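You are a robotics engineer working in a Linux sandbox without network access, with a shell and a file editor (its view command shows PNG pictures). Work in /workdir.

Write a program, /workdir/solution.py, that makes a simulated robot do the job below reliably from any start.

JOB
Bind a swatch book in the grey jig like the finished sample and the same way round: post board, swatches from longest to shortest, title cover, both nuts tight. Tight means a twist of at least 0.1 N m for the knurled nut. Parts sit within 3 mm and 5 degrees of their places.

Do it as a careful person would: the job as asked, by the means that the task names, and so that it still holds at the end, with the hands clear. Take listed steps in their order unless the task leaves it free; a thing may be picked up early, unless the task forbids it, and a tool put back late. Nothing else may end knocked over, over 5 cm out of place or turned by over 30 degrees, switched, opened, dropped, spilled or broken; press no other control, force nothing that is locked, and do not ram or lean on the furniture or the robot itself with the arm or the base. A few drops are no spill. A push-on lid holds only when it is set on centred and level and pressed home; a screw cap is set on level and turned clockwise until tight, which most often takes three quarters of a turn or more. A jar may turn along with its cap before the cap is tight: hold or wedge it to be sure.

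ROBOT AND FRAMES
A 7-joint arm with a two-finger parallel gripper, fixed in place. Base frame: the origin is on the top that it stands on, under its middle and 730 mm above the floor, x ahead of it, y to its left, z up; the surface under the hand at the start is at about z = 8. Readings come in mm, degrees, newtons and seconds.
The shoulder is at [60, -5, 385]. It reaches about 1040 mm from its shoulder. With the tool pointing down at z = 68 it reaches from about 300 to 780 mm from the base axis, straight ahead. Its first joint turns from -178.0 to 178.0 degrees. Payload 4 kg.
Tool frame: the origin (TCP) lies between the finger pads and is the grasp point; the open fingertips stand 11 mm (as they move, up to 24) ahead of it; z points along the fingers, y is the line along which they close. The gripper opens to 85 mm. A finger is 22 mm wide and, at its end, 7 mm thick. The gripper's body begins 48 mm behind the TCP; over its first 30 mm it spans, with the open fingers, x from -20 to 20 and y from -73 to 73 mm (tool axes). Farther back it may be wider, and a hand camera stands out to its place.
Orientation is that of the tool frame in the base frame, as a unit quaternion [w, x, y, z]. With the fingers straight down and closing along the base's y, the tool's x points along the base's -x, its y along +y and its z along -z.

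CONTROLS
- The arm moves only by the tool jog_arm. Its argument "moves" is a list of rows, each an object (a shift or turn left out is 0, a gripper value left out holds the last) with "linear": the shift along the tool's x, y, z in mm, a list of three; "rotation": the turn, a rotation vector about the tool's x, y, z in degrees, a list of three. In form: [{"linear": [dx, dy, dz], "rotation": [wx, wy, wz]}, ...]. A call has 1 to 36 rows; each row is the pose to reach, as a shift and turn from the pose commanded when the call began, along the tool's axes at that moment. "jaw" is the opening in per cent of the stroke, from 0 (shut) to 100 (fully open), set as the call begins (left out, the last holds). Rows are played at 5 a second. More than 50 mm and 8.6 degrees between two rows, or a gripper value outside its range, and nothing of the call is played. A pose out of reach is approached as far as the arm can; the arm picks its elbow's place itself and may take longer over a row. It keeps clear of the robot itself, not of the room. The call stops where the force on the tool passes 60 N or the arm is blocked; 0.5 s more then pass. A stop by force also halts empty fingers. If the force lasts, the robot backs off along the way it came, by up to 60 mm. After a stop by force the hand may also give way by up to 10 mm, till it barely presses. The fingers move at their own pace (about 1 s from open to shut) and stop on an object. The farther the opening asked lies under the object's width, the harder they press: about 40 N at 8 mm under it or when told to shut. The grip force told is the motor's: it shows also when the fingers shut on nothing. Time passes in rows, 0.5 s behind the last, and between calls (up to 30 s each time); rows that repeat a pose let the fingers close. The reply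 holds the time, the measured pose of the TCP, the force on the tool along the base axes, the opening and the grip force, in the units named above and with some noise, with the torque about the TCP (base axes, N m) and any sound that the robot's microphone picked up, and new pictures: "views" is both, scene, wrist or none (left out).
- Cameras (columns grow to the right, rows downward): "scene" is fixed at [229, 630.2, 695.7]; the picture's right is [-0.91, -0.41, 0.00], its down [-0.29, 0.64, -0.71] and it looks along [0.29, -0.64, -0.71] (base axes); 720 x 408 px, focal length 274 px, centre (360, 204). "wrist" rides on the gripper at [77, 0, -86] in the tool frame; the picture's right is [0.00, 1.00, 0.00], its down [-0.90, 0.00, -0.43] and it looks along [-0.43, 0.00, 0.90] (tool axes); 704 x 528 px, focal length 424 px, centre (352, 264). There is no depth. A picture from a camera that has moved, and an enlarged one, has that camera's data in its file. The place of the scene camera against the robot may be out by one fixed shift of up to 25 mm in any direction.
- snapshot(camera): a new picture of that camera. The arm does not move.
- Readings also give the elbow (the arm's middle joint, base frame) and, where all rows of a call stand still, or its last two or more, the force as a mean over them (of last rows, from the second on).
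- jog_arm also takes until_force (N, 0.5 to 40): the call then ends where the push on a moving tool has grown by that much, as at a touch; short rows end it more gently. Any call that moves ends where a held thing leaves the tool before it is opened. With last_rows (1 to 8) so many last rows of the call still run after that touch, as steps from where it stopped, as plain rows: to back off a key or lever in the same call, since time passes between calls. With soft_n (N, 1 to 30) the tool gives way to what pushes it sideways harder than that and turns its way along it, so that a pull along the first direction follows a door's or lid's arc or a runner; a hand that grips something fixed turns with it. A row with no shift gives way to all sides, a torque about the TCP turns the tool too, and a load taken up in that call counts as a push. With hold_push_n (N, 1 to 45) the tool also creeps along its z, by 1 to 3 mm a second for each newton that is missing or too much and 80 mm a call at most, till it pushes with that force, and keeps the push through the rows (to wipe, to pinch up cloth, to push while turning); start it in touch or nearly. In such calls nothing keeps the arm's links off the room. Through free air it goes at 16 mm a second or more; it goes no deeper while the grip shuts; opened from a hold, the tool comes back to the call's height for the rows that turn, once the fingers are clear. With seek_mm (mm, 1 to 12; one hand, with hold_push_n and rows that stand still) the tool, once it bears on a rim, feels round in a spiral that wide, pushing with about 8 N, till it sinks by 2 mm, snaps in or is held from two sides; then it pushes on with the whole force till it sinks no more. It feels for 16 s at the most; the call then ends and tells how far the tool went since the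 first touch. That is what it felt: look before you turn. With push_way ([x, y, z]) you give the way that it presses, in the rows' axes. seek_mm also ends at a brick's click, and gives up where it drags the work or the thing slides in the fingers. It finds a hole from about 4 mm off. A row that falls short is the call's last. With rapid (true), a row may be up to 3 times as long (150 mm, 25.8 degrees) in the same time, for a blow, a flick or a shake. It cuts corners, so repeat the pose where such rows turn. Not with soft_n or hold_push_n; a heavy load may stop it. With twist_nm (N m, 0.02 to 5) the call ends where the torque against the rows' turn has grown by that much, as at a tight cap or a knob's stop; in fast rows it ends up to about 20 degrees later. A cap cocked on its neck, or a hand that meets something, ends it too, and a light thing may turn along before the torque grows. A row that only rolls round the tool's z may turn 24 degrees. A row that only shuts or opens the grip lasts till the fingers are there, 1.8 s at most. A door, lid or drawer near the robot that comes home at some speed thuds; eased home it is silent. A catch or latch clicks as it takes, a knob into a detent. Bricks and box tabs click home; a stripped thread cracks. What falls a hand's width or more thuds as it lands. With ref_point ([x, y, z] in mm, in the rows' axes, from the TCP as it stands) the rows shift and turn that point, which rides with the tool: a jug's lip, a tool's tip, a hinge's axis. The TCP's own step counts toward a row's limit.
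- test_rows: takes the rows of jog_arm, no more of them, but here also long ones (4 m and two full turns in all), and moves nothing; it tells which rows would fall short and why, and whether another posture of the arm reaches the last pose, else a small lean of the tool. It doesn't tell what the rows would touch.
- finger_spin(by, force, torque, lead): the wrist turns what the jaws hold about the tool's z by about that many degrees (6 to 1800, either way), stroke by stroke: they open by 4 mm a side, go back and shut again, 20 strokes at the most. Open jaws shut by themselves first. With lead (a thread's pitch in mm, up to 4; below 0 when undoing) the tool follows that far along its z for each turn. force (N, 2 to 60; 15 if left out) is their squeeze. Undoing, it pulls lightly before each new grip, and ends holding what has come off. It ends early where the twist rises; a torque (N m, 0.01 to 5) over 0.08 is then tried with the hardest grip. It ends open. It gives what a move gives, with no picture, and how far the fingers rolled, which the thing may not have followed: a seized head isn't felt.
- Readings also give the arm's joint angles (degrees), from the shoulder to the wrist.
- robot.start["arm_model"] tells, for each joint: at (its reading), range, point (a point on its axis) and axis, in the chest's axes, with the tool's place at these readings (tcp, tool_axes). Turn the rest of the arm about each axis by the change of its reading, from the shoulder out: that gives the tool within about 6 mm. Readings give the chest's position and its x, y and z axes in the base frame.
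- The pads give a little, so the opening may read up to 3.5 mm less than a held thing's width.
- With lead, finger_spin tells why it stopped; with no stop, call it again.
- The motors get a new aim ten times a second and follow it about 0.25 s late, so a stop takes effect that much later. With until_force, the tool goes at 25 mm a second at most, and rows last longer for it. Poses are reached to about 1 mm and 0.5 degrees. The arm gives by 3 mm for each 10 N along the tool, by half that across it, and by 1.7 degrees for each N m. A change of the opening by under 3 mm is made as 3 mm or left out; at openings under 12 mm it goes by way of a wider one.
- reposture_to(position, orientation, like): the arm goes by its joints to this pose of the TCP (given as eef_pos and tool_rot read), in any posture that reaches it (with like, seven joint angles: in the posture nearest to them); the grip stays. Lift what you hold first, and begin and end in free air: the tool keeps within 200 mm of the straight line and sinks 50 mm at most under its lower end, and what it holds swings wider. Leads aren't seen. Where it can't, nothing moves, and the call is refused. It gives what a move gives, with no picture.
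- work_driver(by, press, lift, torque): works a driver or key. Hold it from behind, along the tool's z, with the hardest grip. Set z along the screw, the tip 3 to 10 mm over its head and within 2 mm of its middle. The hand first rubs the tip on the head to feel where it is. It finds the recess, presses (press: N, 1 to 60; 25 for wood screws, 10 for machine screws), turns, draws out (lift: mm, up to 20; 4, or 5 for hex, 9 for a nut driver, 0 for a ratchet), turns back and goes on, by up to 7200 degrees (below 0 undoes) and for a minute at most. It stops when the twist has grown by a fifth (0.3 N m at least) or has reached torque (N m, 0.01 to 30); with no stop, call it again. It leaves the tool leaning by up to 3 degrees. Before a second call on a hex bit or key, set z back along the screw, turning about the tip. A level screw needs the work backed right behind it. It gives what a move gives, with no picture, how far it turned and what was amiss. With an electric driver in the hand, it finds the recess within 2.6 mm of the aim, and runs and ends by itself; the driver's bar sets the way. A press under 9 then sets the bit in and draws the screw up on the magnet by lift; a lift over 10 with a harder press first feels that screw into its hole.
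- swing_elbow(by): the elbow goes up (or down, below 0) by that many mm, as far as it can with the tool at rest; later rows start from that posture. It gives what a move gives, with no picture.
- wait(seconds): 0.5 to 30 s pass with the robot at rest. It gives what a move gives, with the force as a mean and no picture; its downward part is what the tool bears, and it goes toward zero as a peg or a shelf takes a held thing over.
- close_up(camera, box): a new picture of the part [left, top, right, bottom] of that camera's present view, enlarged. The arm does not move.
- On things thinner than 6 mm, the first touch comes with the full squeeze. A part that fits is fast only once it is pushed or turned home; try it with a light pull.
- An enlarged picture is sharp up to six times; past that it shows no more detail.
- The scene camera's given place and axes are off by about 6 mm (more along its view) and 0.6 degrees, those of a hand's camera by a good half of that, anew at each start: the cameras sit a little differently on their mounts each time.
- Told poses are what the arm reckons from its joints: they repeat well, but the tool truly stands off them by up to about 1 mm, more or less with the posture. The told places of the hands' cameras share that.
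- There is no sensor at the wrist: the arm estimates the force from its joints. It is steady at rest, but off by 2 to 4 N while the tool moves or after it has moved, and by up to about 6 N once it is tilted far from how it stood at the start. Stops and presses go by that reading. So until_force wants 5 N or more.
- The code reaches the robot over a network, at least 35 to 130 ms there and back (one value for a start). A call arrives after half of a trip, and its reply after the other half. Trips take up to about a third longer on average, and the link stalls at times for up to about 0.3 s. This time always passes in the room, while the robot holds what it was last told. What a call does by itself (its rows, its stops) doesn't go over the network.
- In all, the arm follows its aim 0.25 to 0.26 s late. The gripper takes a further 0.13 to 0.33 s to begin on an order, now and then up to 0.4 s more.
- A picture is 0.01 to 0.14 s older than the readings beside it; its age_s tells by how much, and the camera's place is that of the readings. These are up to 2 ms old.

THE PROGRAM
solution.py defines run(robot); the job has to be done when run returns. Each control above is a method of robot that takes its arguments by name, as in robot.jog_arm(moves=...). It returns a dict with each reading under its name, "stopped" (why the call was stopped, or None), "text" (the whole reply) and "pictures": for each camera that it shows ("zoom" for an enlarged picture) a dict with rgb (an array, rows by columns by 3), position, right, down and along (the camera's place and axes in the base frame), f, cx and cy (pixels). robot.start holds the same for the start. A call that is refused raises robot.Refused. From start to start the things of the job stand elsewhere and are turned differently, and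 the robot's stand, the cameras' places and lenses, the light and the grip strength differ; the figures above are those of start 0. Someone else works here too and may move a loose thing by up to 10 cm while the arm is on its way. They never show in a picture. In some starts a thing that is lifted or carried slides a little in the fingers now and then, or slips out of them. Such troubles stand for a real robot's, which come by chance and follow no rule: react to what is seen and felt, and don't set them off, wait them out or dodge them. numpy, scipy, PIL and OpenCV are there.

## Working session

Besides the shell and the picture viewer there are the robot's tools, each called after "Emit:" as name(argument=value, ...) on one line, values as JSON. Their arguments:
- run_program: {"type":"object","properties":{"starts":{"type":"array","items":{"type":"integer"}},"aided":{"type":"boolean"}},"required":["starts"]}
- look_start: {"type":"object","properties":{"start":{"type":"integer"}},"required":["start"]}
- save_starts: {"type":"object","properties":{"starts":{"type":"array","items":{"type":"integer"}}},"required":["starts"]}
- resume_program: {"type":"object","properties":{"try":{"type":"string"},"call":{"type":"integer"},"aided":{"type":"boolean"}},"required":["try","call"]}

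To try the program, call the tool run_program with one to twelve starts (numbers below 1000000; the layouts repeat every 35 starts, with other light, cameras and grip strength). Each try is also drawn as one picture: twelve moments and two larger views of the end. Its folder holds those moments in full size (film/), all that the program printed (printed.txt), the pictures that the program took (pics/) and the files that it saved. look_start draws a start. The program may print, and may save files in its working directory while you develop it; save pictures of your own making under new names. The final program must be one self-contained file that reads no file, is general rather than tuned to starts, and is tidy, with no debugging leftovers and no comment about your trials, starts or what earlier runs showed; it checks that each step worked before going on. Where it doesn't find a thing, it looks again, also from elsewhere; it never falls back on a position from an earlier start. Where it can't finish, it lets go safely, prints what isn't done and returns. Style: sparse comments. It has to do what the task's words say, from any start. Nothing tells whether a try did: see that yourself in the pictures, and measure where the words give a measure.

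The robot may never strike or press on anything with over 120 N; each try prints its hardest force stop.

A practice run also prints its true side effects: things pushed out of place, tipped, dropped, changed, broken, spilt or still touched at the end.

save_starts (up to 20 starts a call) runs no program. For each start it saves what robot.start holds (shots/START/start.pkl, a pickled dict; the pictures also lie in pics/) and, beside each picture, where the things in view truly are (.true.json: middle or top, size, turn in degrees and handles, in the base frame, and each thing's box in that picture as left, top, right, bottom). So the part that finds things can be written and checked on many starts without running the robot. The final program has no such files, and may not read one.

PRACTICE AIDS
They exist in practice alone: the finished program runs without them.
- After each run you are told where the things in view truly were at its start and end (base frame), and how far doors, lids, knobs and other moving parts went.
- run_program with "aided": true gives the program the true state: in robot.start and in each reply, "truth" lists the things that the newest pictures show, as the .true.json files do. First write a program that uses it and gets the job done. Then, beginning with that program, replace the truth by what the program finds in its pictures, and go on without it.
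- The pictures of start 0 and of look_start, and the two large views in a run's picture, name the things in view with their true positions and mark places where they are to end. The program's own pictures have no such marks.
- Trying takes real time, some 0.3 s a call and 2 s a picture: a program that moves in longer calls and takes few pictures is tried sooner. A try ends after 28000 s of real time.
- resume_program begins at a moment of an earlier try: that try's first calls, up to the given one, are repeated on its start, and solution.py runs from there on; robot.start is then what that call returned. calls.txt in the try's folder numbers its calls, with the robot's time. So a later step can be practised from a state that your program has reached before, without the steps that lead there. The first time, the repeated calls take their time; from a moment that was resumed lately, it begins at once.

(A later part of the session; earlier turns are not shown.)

View /tmp/insp/a.png

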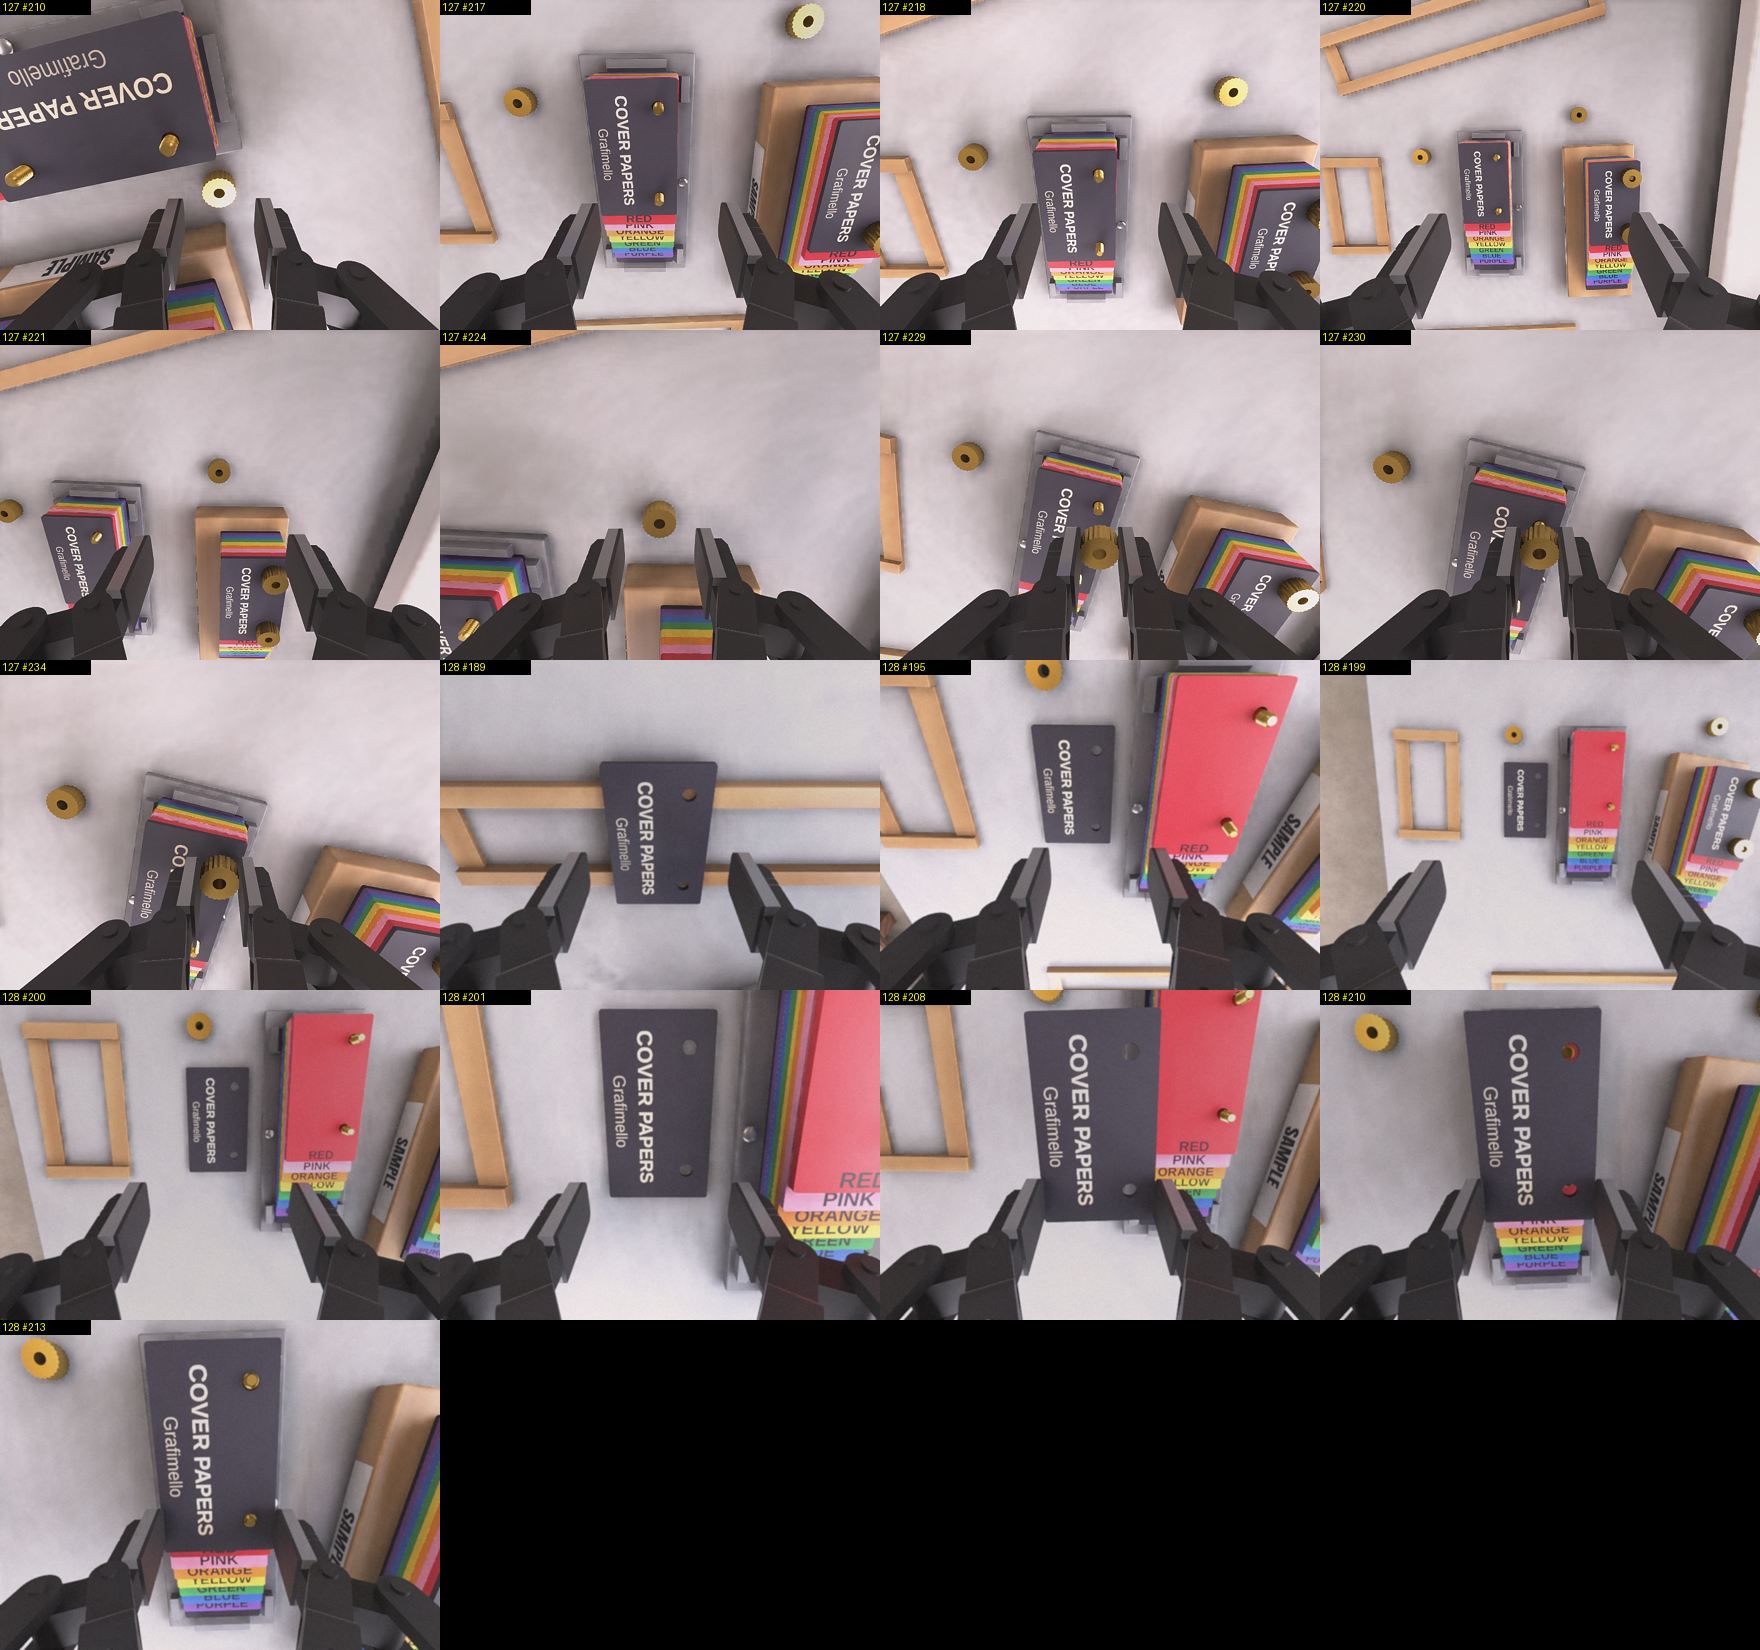

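View /tmp/insp/b.png

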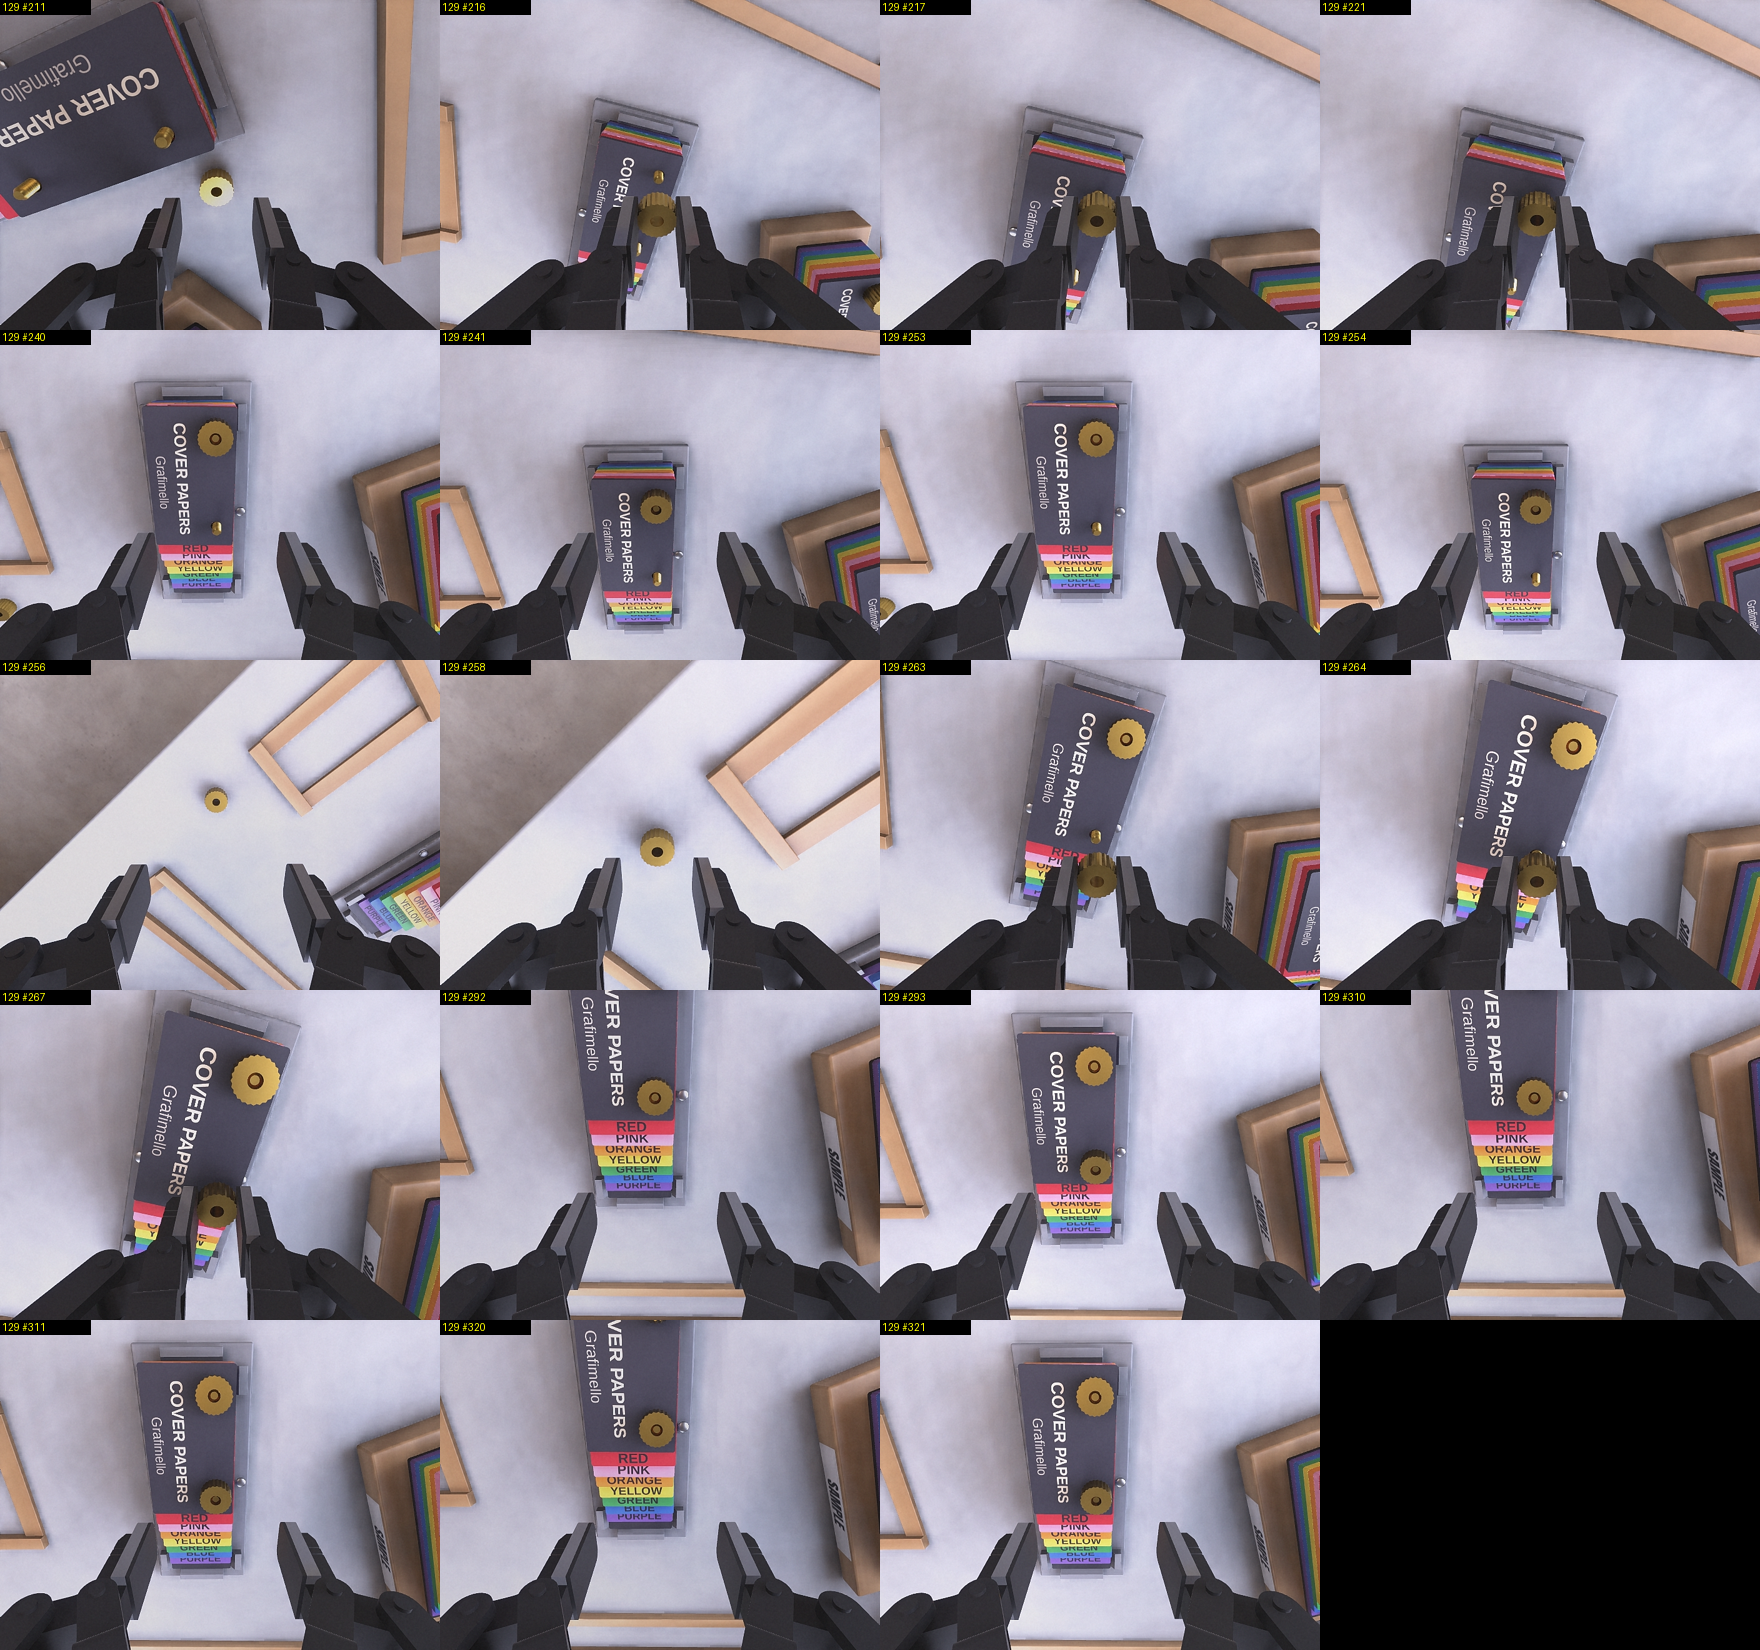

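```bash
cd /workdir; grep -n "finger_spin" solution.py; n=$(grep -n "finger_spin" solution.py | head -1 | cut -d: -f1); sed -n "$((n-75)),$((n+150))p" solution.py; ls dev | head -80; ls runs | tail -30
```

```text
1101:        self.read(self.robot.finger_spin(by=by, force=15, torque=torque, lead=PITCH if by > 0 else -PITCH))
        """Zero where the arm is at ease, and over one where it may fall short or touch the wall."""
        worst = 0.0
        for T in poses:
            wrist, roll = backed(T, WRIST)[:3, 3] - self.shoulder, self.roll_of(T)
            outward = wrist[:2] @ unit(T[:2, 3] - self.shoulder[:2])
            worst = max(worst, (275 - outward) / 22, (norm(wrist) - 685) / 32, (abs(roll) - 110) / 40)
            for wall, _, _ in self.ledge[:1]:
                # The elbow swings against the hand's roll.
                elbow = 0.6 * wrist + np.clip(1.3 * roll, -80, 80) * unit(np.cross(wrist, UP))
                edge = wall[:3, 0] @ (wall[:3, 3] - self.shoulder)
                worst = max(worst, (max(wall[:3, 0] @ wrist, wall[:3, 0] @ elbow + 65) - edge + 10) / 30)
        return worst

    def play(self, poses, **options):
        rows = [offset(self.aim, T) for T in poses]
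        self.read(self.robot.jog_arm(
            moves=[{"linear": r[:3].tolist(), "rotation": np.degrees(r[3:]).tolist()} for r in rows], **options))
        if not self.reply["stopped"]:
            self.aim = poses[-1]
            return True
        # The aim stays on the rows' line, however far the arm gives.
        line = [between(A, B, t) for A, B in zip([self.aim] + poses, poses) for t in np.linspace(0, 1, 9)]
        self.aim = min(line, key=lambda T: norm(offset(T, self.pose) * (1, 1, 1, 50, 50, 50)))
        if apart(self.aim, self.pose)[0] > 3:
            self.aim = self.pose
        return False

    def rows_to(self, goals, step, swing=7.0):
        poses, roll = [self.aim], self.roll_of(self.aim)
        if abs(roll) > 150:
            roll = self.joints[6] + wrap(roll - self.joints[6])
        for goal in goals:
            start, wanted = poses[-1], self.roll_of(goal)
            # A long roll has to go the way that the last joint allows.
            for t in (1 / 3, 2 / 3) if abs(wanted - roll) > 120 and abs(wanted) < 160 else ():
                leg = frame((1 - t) * start[:3, 3] + t * goal[:3, 3], turn("z", t * (wanted - roll)) @ start[:3, :3])
                poses += steps(poses[-1], leg, step, swing)
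            poses += steps(poses[-1], goal, step, swing)
            roll = wanted
        return poses[1:]

    def move(self, *goals, step=40.0, swing=7.0, hold=0, opening=None, free=True, **options):
        """Goes through the goals on straight lines, and checks that it got there."""
        poses = self.rows_to(goals, step, swing)
        poses += poses[-1:] * hold
        jaw = {} if opening is None else {"jaw": float(np.clip(100 * opening / STROKE, 0, 100))}
        while poses:
            count = next((k for k, T in enumerate(poses) if k == 36 or apart(self.aim, T)[1] > 150), len(poses))
            now, poses = poses[:count], poses[count:]
            if not self.play(now, **jaw, **({} if poses else options)):
                raise Trouble(f"the arm stopped: {self.reply['stopped']}")
            shift, angle = apart(self.aim, self.pose)
            if shift > 8 or angle > 4:
                self.aim, self.cramped = self.pose, True
                raise Trouble("the arm fell short")
        if free and (shift > 2.0 or angle > 1.2):
            self.aim = self.pose

    def feel(self, goal, force=6.0, step=2.0, **options):
        """Goes slowly towards goal; tells whether it touched something on the way."""
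        poses = steps(self.aim, goal, max(step, apart(self.aim, goal)[0] / 35))
        return not self.play(poses, until_force=force, **options)

    def trimmed(self, T):
        """T, shifted so as to make up for how far the hand now stands beside its aim."""
        return frame((self.aim - self.pose)[:3, 3] * (1, 1, 0)) @ T

    def holds(self):
        return self.reply["gripper_force"] > 4 and self.opening > 2.5

    def rise(self, height):
        if self.aim[2, 3] < height - 1:
            self.move(raised(self.aim, height - self.aim[2, 3]), step=30)

    def spin(self, by, torque):
        self.read(self.robot.finger_spin(by=by, force=15, torque=torque, lead=PITCH if by > 0 else -PITCH))
        self.aim = self.pose

    def grip(self, opening):
        rows = int(abs(opening - self.opening) / 14) + 3
        self.move(self.aim, hold=rows, opening=opening, free=False)

    def look(self, *goals, **options):
        self.move(*(goals or [self.aim]), hold=3, views="wrist", **options)
        picture = self.reply["pictures"]["wrist"]
        if not self.camera.calibrated:
            self.mounts.append(inv(self.pose) @ camera_frame(picture))
            self.camera.told = nudged(self.mounts[0], np.median([offset(self.mounts[0], T) for T in self.mounts], 0))
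        return View(picture, self.opening, self.camera)

    def reposture(self, T):
        x, y, z, w = Rotation.from_matrix(T[:3, :3]).as_quat().tolist()
        like = ELBOW_UP + (self.bearing(T[:3, 3]), 0, 0, 0, 0, 0, self.roll_of(T))
        self.read(self.robot.reposture_to(position=T[:3, 3].tolist(), orientation=[w, x, y, z], like=like.tolist()))
        self.aim = T if apart(T, self.pose)[0] < 2 else self.pose
        self.cramped = False


# ---------------------------------------------------------------- what stands where

TRAVEL = 135.0
WORKSPACE = np.array([520.0, 40.0, 0.0])


def first_found(finder, views):
    """Tries each of the views as the one to search in."""
    for k in range(len(views)):
        found = finder(views[k:] + views[:k])
        if found is not None:
            return found
    return None


class Bench:
    """Finds the things on the table and keeps track of them."""

    def __init__(self, robot):
        self.arm = Arm(robot)
        self.centre = WORKSPACE
        self.sample = self.jig = self.book = self.lost = self.overview = None
        self.plates = {}
        self.face_down = False
        self.nuts = []
        # Places where a closer look did not show what was sought.
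        self.mirages = []
        self.bound = []
        self.screwed = {}

    def sample_solids(self):
        return [] if self.sample is None else sample_solids(self.sample)

    def screwed_solids(self):
        return [nut_solid(T) for T in self.screwed.values()]

    def book_solids(self):
        if not self.bound:
            return []
        shape = BOOKS[self.bound[-1]]
        return shape.solids(self.book) + shape.rod_solids(self.book) + self.screwed_solids()

    def plate_solids(self, but=None):
        return [s for name, T in self.plates.items() if name != but
                for s in SHAPES[name].solids(T) + SHAPES[name].rod_solids(T)]

    def obstacles(self, near, plate=None, nut=None):
        solids = self.sample_solids() + JIG.solids(self.jig) + self.book_solids() + self.plate_solids(plate)
        solids += self.arm.ledge + [nut_solid(T) for T in self.nuts if T is not nut]
        return [s for s in solids if clearance(near[None], [s]) < 200]

    def lookouts(self):
        x, y, _ = self.centre
        spots = [((x - 30, y, 440), 0, 25), ((x + 150, y, 300), 0, 25), ((x, y, 260), 80, 0),
                 ((x - 60, y, 230), 0, 0), ((x, y, 260), -80, 0)]
        return [frame(position, down(yaw, pitch)) for position, yaw, pitch in spots]

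    def more_lookouts(self):
        x, y, _ = self.centre
        spots = [((x + 150, y + 110, 240), 20), ((x + 150, y - 110, 240), 20), ((x, y - 110, 240), 10),
                 ((x - 110, y - 110, 240), 0), ((x - 110, y + 130, 240), 0), ((x, y + 130, 240), 10)]
        poses = [frame(position, down(0, pitch)) for position, pitch in spots]
        return [T for T in poses if self.arm.strain(T) < 1]

    def views_around(self):
        """Pictures from over the place where a thing was lost, then from all over the table."""
        self.arm.rise(TRAVEL)
        poses = self.lookouts()[:2] + self.more_lookouts()
        if self.lost is not None:
            near = [frame((*(self.lost[:2, 3] + (dx, 0)), 230), down(0, 15)) for dx in (-20, -70, 60, 130, -130, 190)]
            poses = [T for T in near if self.arm.strain(T) < 0.8][:2] + poses
        for T in poses:
            yield self.arm.look(T, opening=STROKE)

    def reset_posture(self):
        arm, place = self.arm, WORKSPACE + (-40, 0, 330)
        with suppress(Trouble):
            arm.rise(250)
        with suppress(Trouble):
            arm.move(frame(place, arm.aim[:3, :3]), opening=STROKE)
        arm.reposture(frame(place, down(0)))

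    def unwind(self):
        """A wrist that has flipped over has little roll left."""
        if self.arm.cramped or abs(self.arm.joints[4]) > 85:
            self.reset_posture()

    def find_work_area(self):
        arm = self.arm
        x, y, _ = WORKSPACE
        self.reset_posture()
        places = []
        for side in (0, -150, 150):
            view = arm.look(frame((x - 50, y + side, 460), down(0, 25)))
            self.sample = find_sample([view], WORKSPACE, 560)
            fits = [find_plate(name, [view], WORKSPACE, 560, self.sample_solids()) for name in SWATCHES]
            places += [fit.pose[:3, 3] for fit in fits if fit]
            if len(places) >= 4 and np.ptp(places, axis=0)[0] > 250:
                self.centre = (np.min(places, 0) + np.max(places, 0)) / 2 * (1, 1, 0)
                return view
        raise Trouble("the swatches are not to be seen")

    def calibrate(self, views):
        solids, sightings = self.sample_solids(), []
        for name in SWATCHES:
            best = None
            for view in views:
                fit = find_plate(name, [view], self.centre, 420, solids)
                best = fit if fit and (best is None or fit.quality > best.quality) else best
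                if best and best.quality > GOOD:
                    break
            fits = [(v, find_plate(name, [v], best.pose[:3, 3], 70, solids)) for v in views if best]
            sightings += [(name, v, fit.pose) for v, fit in fits if fit and apart(fit.pose, best.pose)[0] < 25]
        agreement = calibrate(self.arm.camera, sightings, solids) if len(sightings) >= 10 else 0
        if agreement < 0.6:
            raise Trouble("the pictures do not agree with each other")
        self.arm.camera.calibrated = True

    def survey(self):
        self.arm.camera = Camera(self.arm.camera.told)
        views = [self.find_work_area()]
        views = [self.arm.look(T) for T in self.lookouts()] + views
        self.sample = first_found(lambda vs: find_sample(vs, self.centre, 480), views)
        self.calibrate(views)
        self.overview = views[0]
        self.sample, self.jig, self.plates, self.nuts = None, None, {}, []
        self.take_stock(views)
        for T in self.more_lookouts():
base0.py
cal4.npz
cal_007_start0.pkl
cal_007_start14.pkl
cal_007_start16.pkl
cal_007_start25.pkl
cal_007_start3.pkl
cal_007_start8.pkl
cal_008_start4.pkl
col.py
cor_007_start0.pkl
cor_007_start14.pkl
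cor_007_start16.pkl
cor_007_start25.pkl
cor_007_start3.pkl
cor_007_start8.pkl
cor_008_start4.pkl
crop.py
debug.py
ed.py
ev.sh
exp1.py
exp2.py
exp3.py
faults.py
flip.py
flipc.py
geo0.py
geo1.py
geo2.py
lg.py
lib.py
lint.py
lv.sh
m.py
mkresume.py
ov.sh
pv.py
resume.py
sh.sh
state.pkl
t_back.py
t_bias.py
t_cal.py
t_col.py
t_drags.py
t_elbow.py
t_even.py
t_false.py
t_find.py
t_held.py
t_hue.py
t_jig.py
t_jig2.py
t_lane.py
t_lean.py
t_letter.py
t_plan.py
t_sight.py
t_steep.py
t_stock.py
t_tail.py
t_tip.py
t_v2.py
twist_check.py
zoomat.py
062_start106
062_start107
062_start108
062_start109
062_start110
062_start111
063_start103
064_start103
065_start100
066_start101
067_start102
068_start104
069_start105
070_start106
071_start107
072_start108
073_start109
074_start110
075_start111
076_start124
076_start125
076_start126
076_start127
076_start128
076_start129
076_start130
076_start131
076_start132
076_start133
076_start134
```

View /tmp/insp/c.png

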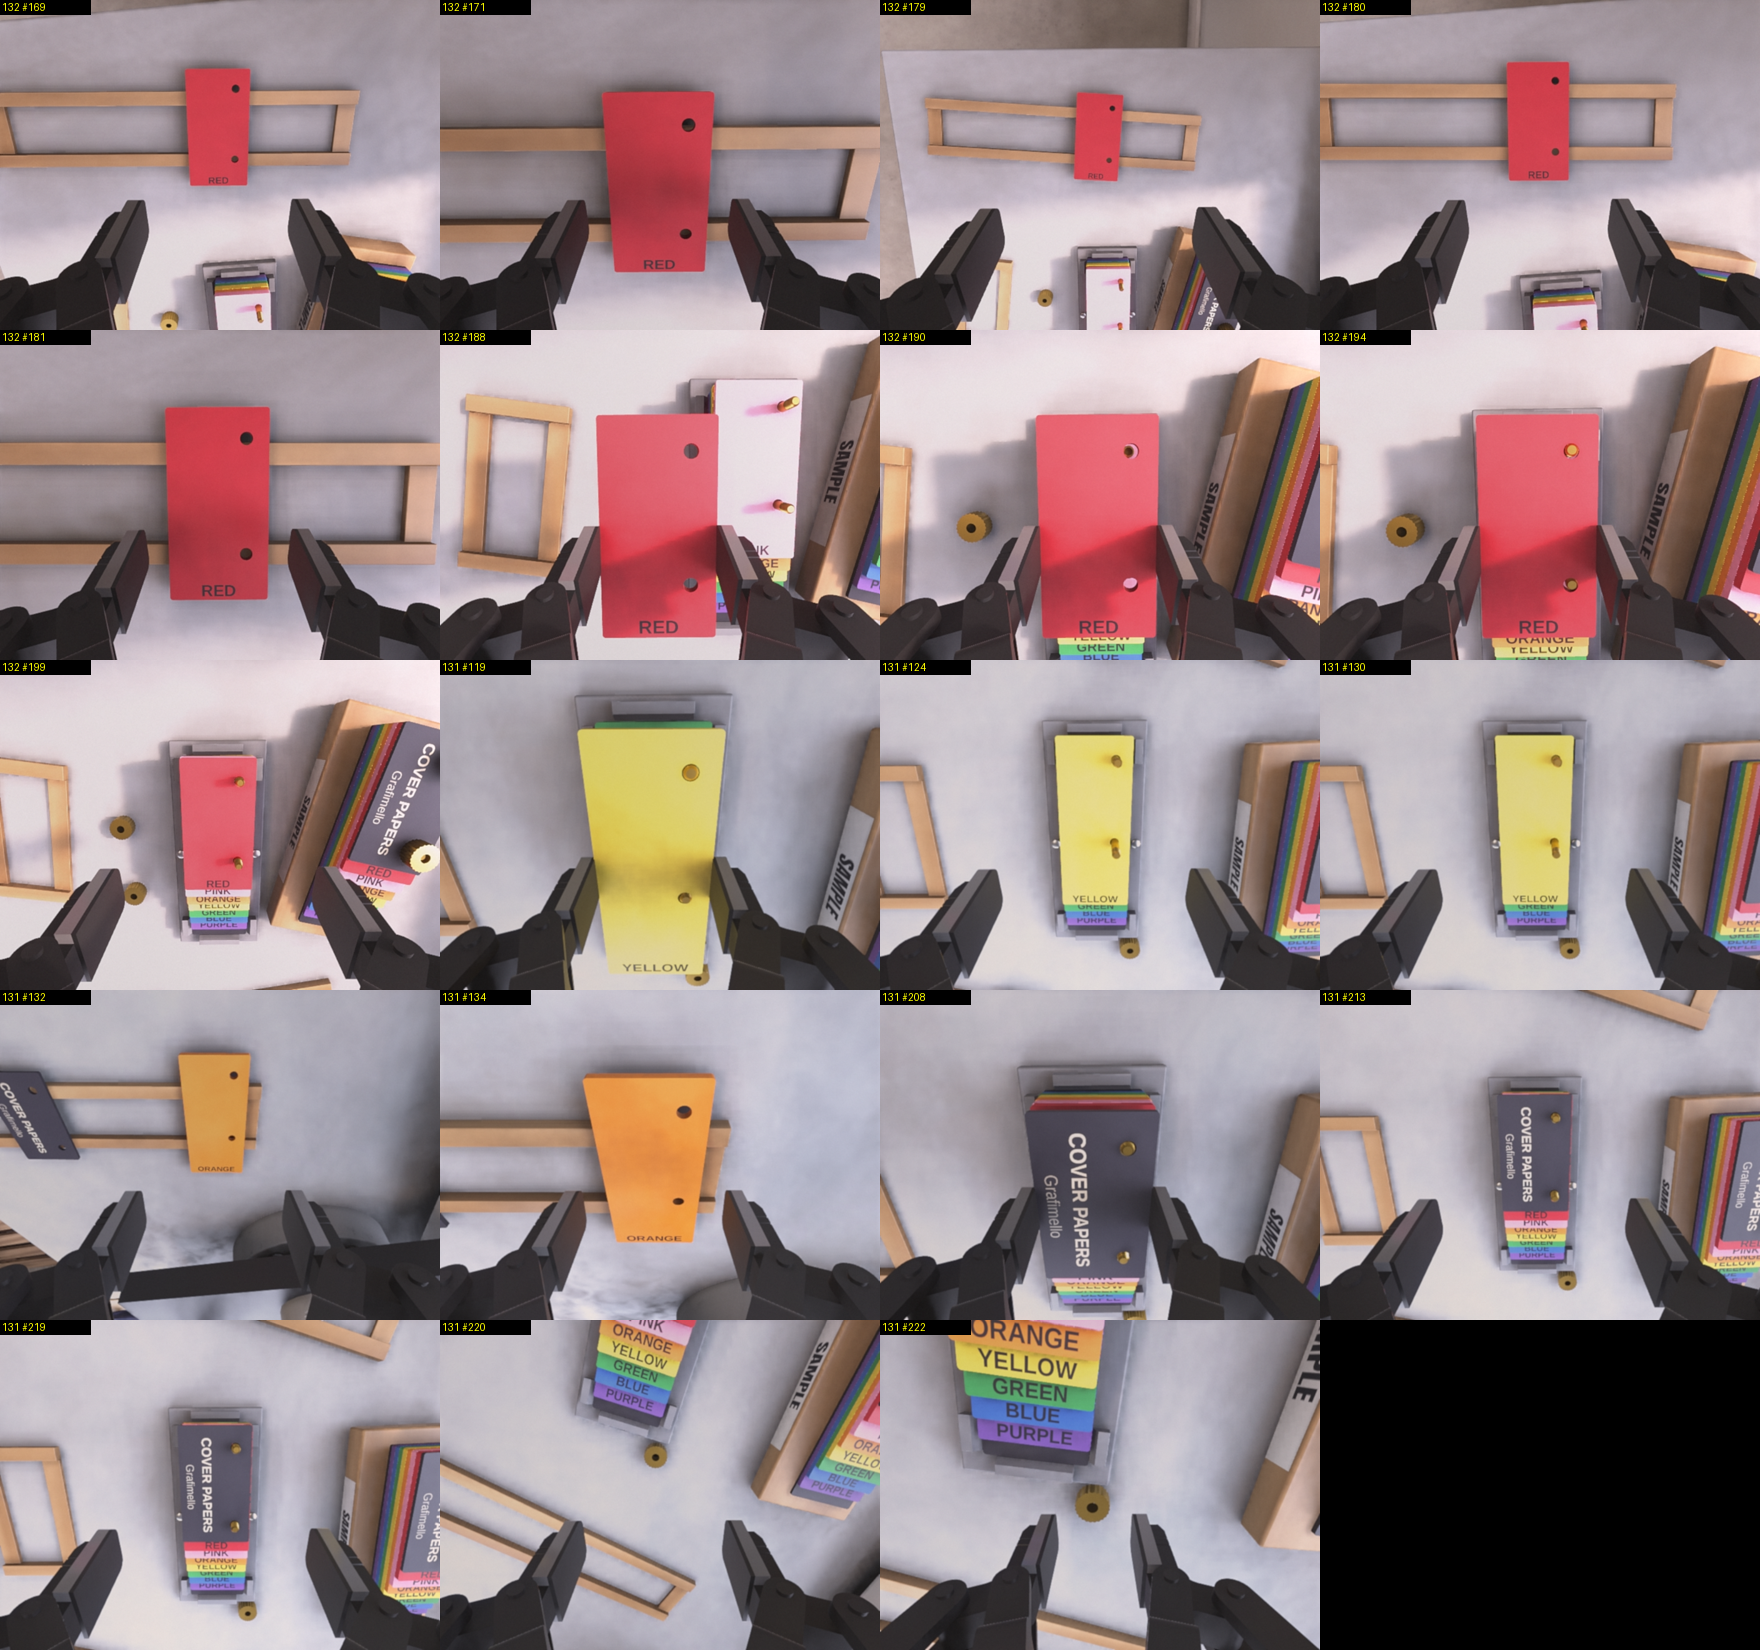

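```bash
cd /workdir; n=$(grep -n "\.spin(" solution.py | head -1 | cut -d: -f1); grep -n "\.spin(" solution.py; sed -n "$((n-70)),\$p" solution.py; echo ------; cat dev/twist_check.py; cat dev/mkresume.py
```

```text
2051:            self.arm.spin(1800, TWIST)
2061:            arm.spin(-1800, 1.0)
        grip = inv(nut) @ arm.pose
        self.lift(NUT_LIFT)
        return grip

    def set_nut(self, k, grip):
        """Lowers the nut onto the post; returns the grip, and the nut's pose if the thread has caught it."""
        arm = self.arm
        post = self.best_yaw(apply(self.book, (*PINS[k], THREAD_START + NUT_H / 2)), grip)
        tip = POST_TOP - THREAD_START
        view = arm.look(*self.route(raised(post, CARRY - JIG_TOP - THREAD_START) @ grip), step=25)
        grip = self.held_nut(grip, view)
        book = self.sight_posts(view, [nut_solid(view.tool @ inv(grip))] + self.screwed_solids())
        post[:2, 3] = apply(book, (*PINS[k], 0))[:2]
        for dx, dy in NUDGES:
            aim = frame((dx, dy, 0)) @ post
            grip = self.held_nut(grip, arm.look(raised(aim, tip + 5) @ grip, step=15))
            if not fit_for_post(grip):
                return grip, None
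            arm.move(arm.trimmed(raised(aim, tip + 2) @ grip), hold=1)
            # A nut that the thread has caught would lift the book with it.
            way_back, self.way_back = self.way_back, None
            arm.feel(arm.trimmed(raised(aim, -4.5) @ grip), step=1.2)
            view = arm.look(free=False)
            grip = self.held_nut(grip, view)
            nut = view.tool @ inv(grip)
            if -2.4 < nut[2, 3] - post[2, 3] < tip - 0.9:
                return grip, nut
            arm.move(raised(arm.aim, 14), step=5)
            self.way_back = way_back
            if nut[2, 3] < post[2, 3]:
                # It slid down the post: the thread only starts from the nut's other face.
                return frame(rotation=turn("y", 180)) @ grip, None
        raise Trouble("the nut does not go onto the post")

    def start_nut(self, k, grip):
        for _ in range(9):
            if fit_for_post(grip):
                grip, nut = self.set_nut(k, grip)
                if nut is not None:
                    self.let_go(NUT_OPENING + 4)
                    return nut
            grip = self.regrip_nut(grip)
        raise Trouble("the thread does not take the nut")

    def sight_screwed(self, k):
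        """The pose of the nut on this post, or None if there is none."""
        seat = self.book @ frame((*PINS[k], BOOK_TOP + NUT_H / 2))
        self.arm.rise(105)
        views = [self.arm.look(seat @ frame((x, 0, 62), down(0)), opening=60) for x in (-45, 0)]
        fit = max((NutFit(raised(seat, z), views, firmness((2, 2, 3), 0.3), 1.0) for z in (0, 2, 4, 6)),
                  key=lambda fit: fit.score("rim"))
        return fit.pose if fit.score("rim") > FAIR and norm((fit.pose - seat)[:2, 3]) < 3 else None

    def gap_under(self, nut):
        return nut[2, 3] - NUT_H / 2 - JIG_TOP - BOOK_TOP

    def reach_for(self, nut, roll=0.0):
        arm = self.arm
        T = nut_take(levelled(nut, nut[2, 3] - min(self.gap_under(nut), 0)), arm.bearing(nut[:3, 3]) + roll, 0)
        self.unwind()
        arm.rise(T[2, 3] + 22)
        arm.move(raised(T, 22), opening=NUT_OPENING + 4, hold=2)
        arm.move(raised(T, 14))
        if arm.feel(arm.trimmed(T)) and arm.aim[2, 3] > T[2, 3] + 3:
            raise Trouble("something is in the way beside the post")

    def run_down(self, nut):
        """Spins the nut until it resists; tells whether it did."""
        self.reach_for(nut)
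        for _ in range(2 + int(max(self.gap_under(nut), 0) / 2)):
            self.arm.spin(1800, TWIST)
            if self.arm.reply["stopped"]:
                return True
        return False

    def take_off(self, nut):
        """Unscrews a nut that does not run down; returns the grip."""
        arm = self.arm
        self.reach_for(nut)
        for _ in range(5):
            arm.spin(-1800, 1.0)
            if arm.holds():
                arm.move(raised(arm.aim, NUT_LIFT), step=5)
                return nut_take(np.eye(4), 0, 0)
            if arm.reply["stopped"]:
                break
        raise Trouble("the nut does not come off the post")

    def screw_on(self, k):
        nut = self.sight_screwed(k) if self.round else None
        for anew in (False, False, True, False):
            was_down = nut is not None and self.gap_under(nut) < NUT_DOWN
            if nut is None or (anew and not was_down):
                nut = self.start_nut(k, self.pick_nut() if nut is None else self.take_off(nut))
            resists = self.run_down(nut)
            self.let_go(NUT_OPENING + 4)
            nut = self.sight_screwed(k)
            # Weak pads slide over a nut that is down before the twist asked for is reached.
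            if nut is not None and self.gap_under(nut) < NUT_DOWN and (resists or was_down):
                self.screwed[k] = nut
                return
        raise Trouble("the nut does not screw down")

    def snug(self, k):
        """Twists with the hardest grip until the pads slide over the knurling."""
        arm = self.arm
        self.reach_for(self.screwed[k], -20)
        arm.grip(0)
        if not arm.holds():
            raise Trouble("the fingers missed the nut")
        arm.move(arm.aim @ flat(0, 0, 0, 50), free=False, swing=3)
        self.let_go(NUT_OPENING + 4)
        self.tight.append(k)

    # ------------------------------------------------------------ the whole

    def recover(self):
        """Puts back what the hand holds, and brings the hand up."""
        arm = self.arm
        arm.aim = arm.pose
        if arm.holds() and self.way_back is not None:
            arm.rise(self.way_back[2, 3] + 70)
            arm.move(*way_up(self.way_back, arm.aim[2, 3] - self.way_back[2, 3])[::-1], step=25)
            arm.feel(self.way_back)
        self.lost = arm.pose
        if arm.holds():
            self.let_go(min(STROKE, arm.opening + 12))
        self.way_back = None
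        arm.move(backed(arm.aim, 20), step=10)
        arm.rise(TRAVEL)

    def attempt(self, step, *arguments):
        self.takes, self.jams = [], []
        self.misses = self.shifts = 0
        for self.round in range(TRIES):
            try:
                self.unwind()
                return step(*arguments)
            except self.troubles as trouble:
                reason = trouble
            for _ in range(3):
                with suppress(*self.troubles):
                    self.recover()
                    break
        raise Trouble(reason)

    def work(self):
        self.attempt(self.survey)
        for name in PLATES:
            self.attempt(self.bind, name)
        for step in (self.screw_on, self.snug):
            for k in (0, 1):
                self.attempt(step, k)
        self.arm.move(raised(self.arm.aim, 100))


def run(robot):
    job = Job(robot)
    try:
        job.work()
        print("The swatch book is bound and both nuts are tight.")
    except job.troubles as trouble:
        left = [name for name in PLATES if name not in job.bound] + ["nut"] * (2 - len(job.tight))
        print(f"Stopped because {trouble}. Not done: {', '.join(left)}.")
------
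# practice only: twists both nuts of a finished try clockwise, a little at a time, and prints the torque met
import numpy as np
from scipy.spatial.transform import Rotation
def run(robot):
    r = robot.start
    def rot(r):
        w, x, y, z = r["tool_rot"]; return Rotation.from_quat([x, y, z, w]).as_matrix()
    def go(r, p, n=6, **kw):
        d = rot(r).T @ (np.array(p) - r["eef_pos"])
        return robot.jog_arm(moves=[{"linear": (d * min(1, (k + 1) / n)).tolist()} for k in range(n + 3)], **kw)
    home = np.array(r["eef_pos"])
    r = robot.jog_arm(moves=[{"linear": [0, 0, 0]}], views="wrist")
    x = 480 if home[0] < 515 or 545 < home[0] < 560 else 530
    other = home + ((62, 0, 0) if abs(home[0] - x - 9) < 5 else (-62, 0, 0))
    for p in (home, other):
        r = go(r, p, jaw=40); r = go(r, p - (0, 0, 115), 10)
        r = robot.jog_arm(moves=[{"linear": [0, 0, 0]}] * 8, jaw=0); m0 = r["ft_torque"][2]; out = []
        for _ in range(6):
            r = robot.jog_arm(moves=[{"rotation": [0, 0, 2.5]}] * 3); out.append(r["ft_torque"][2])
        width = r["width"]; r = robot.jog_arm(moves=[{"linear": [0, 0, 0]}] * 7, jaw=40)
        print("width", width, "twist", np.round(np.array(out) - m0, 2).tolist(), "drop on opening", round(out[-1] - r["ft_torque"][2], 2))
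        r = go(r, p)
# usage: mkresume.py run call  -> dev/resume.py (practice only): restores the job's state and binds the next plate
import sys,re,pickle
sys.path.insert(0,'/workdir/dev')
from lib import *
STATES={}
for arg in sys.argv[1:]:
    run,call=arg.split(':'); call=int(call); more=1
    P,view,jig,sample,log=load_run(run)
    cut=re.search(rf'^{call} ',log,re.M).start(); before=log[:cut]
    pose=lambda s:(lambda c: frame(c[:3],Rotation.from_euler('xyz',c[3:],degrees=True).as_matrix()))(np.array(s.split(),float))
    cam=view(sorted(P)[0]).camera
    name=re.findall(r'## (?:grip|held|hover) ([a-z]+ [a-z]+) ',before)[-1]
    names=list(PLATES); bound=names[:names.index(name)]
    plates={n:pose(re.search(rf'## {n} \[(.*?)\]',log).group(1)) for n in names[len(bound)+1:]}
    j=pose(re.findall(r'## jig \[([^\]]*)\] [0-9]',before)[-1]); jig=levelled(j,0)
    book=levelled(jig@BOARD_IN_JIG@pose(re.findall(r'## seated post board \[(.*?)\]',before)[-1]),JIG_TOP)
    m=re.search(r'## ledge \[\(array\(\[(.*?)\]\), np.float64\((.*?)\)',log); ledge=[]
    if m:
        T=pose(m.group(1).replace(',',' ')); z=float(m.group(2))+2
        ledge=[(T,(-1,-2e3,z-2),(500,2e3,z+40)),(T,(90,-2e3,0),(500,2e3,900))]
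    nuts=[frame(np.array(s.replace(',',' ').split(),float)) for s in re.findall(r'array\(\[(.*?)\]',re.search(r'nuts \[(.*)',log).group(1))]
    st=pickle.load(open('/workdir/shots/0/start.pkl','rb'))
    state=dict(told=cam.told,corr=cam.correction,jig=jig,book=book,sample=sample,plates=plates,bound=bound,ledge=ledge,nuts=nuts,model=st['arm_model'],name=name,more=more,
      over=dict(P[sorted(P)[1]]))
    STATES[P[call]['t']]=state; print(run,name,P[call]['t'])
open('/workdir/dev/resume.py','w').write('''
import pickle as _pk, base64 as _b64
STATES = _pk.loads(_b64.b64decode(%r))
_Job = Job
class Job(_Job):
    def __init__(s, robot):
        global STATE
        STATE = STATES[min(STATES, key=lambda t: abs(t - robot.start['t']))]
        robot.start = dict(robot.start); robot.start.setdefault("arm_model", STATE["model"])
        super().__init__(robot)
    def work(s):
        c = s.arm.camera; c.told, c.correction, c.calibrated = STATE["told"], STATE["corr"], True
        for k in ("jig", "book", "sample", "plates", "bound", "nuts"): setattr(s, k, STATE[k])
        s.arm.ledge = STATE["ledge"]; s.centre = s.jig[:3, 3]; s.lost = s.book
        p = dict(STATE["over"]["pictures"]["wrist"]); p["rgb"] = cv2.imdecode(p["rgb"], 1); s.overview = View(p, 85, c)
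        global TRIES
        TRIES = 3
        for name in list(PLATES)[len(s.bound):][:STATE["more"]]: s.attempt(s.bind, name)
''' % __import__('base64').b64encode(pickle.dumps(STATES)))
```

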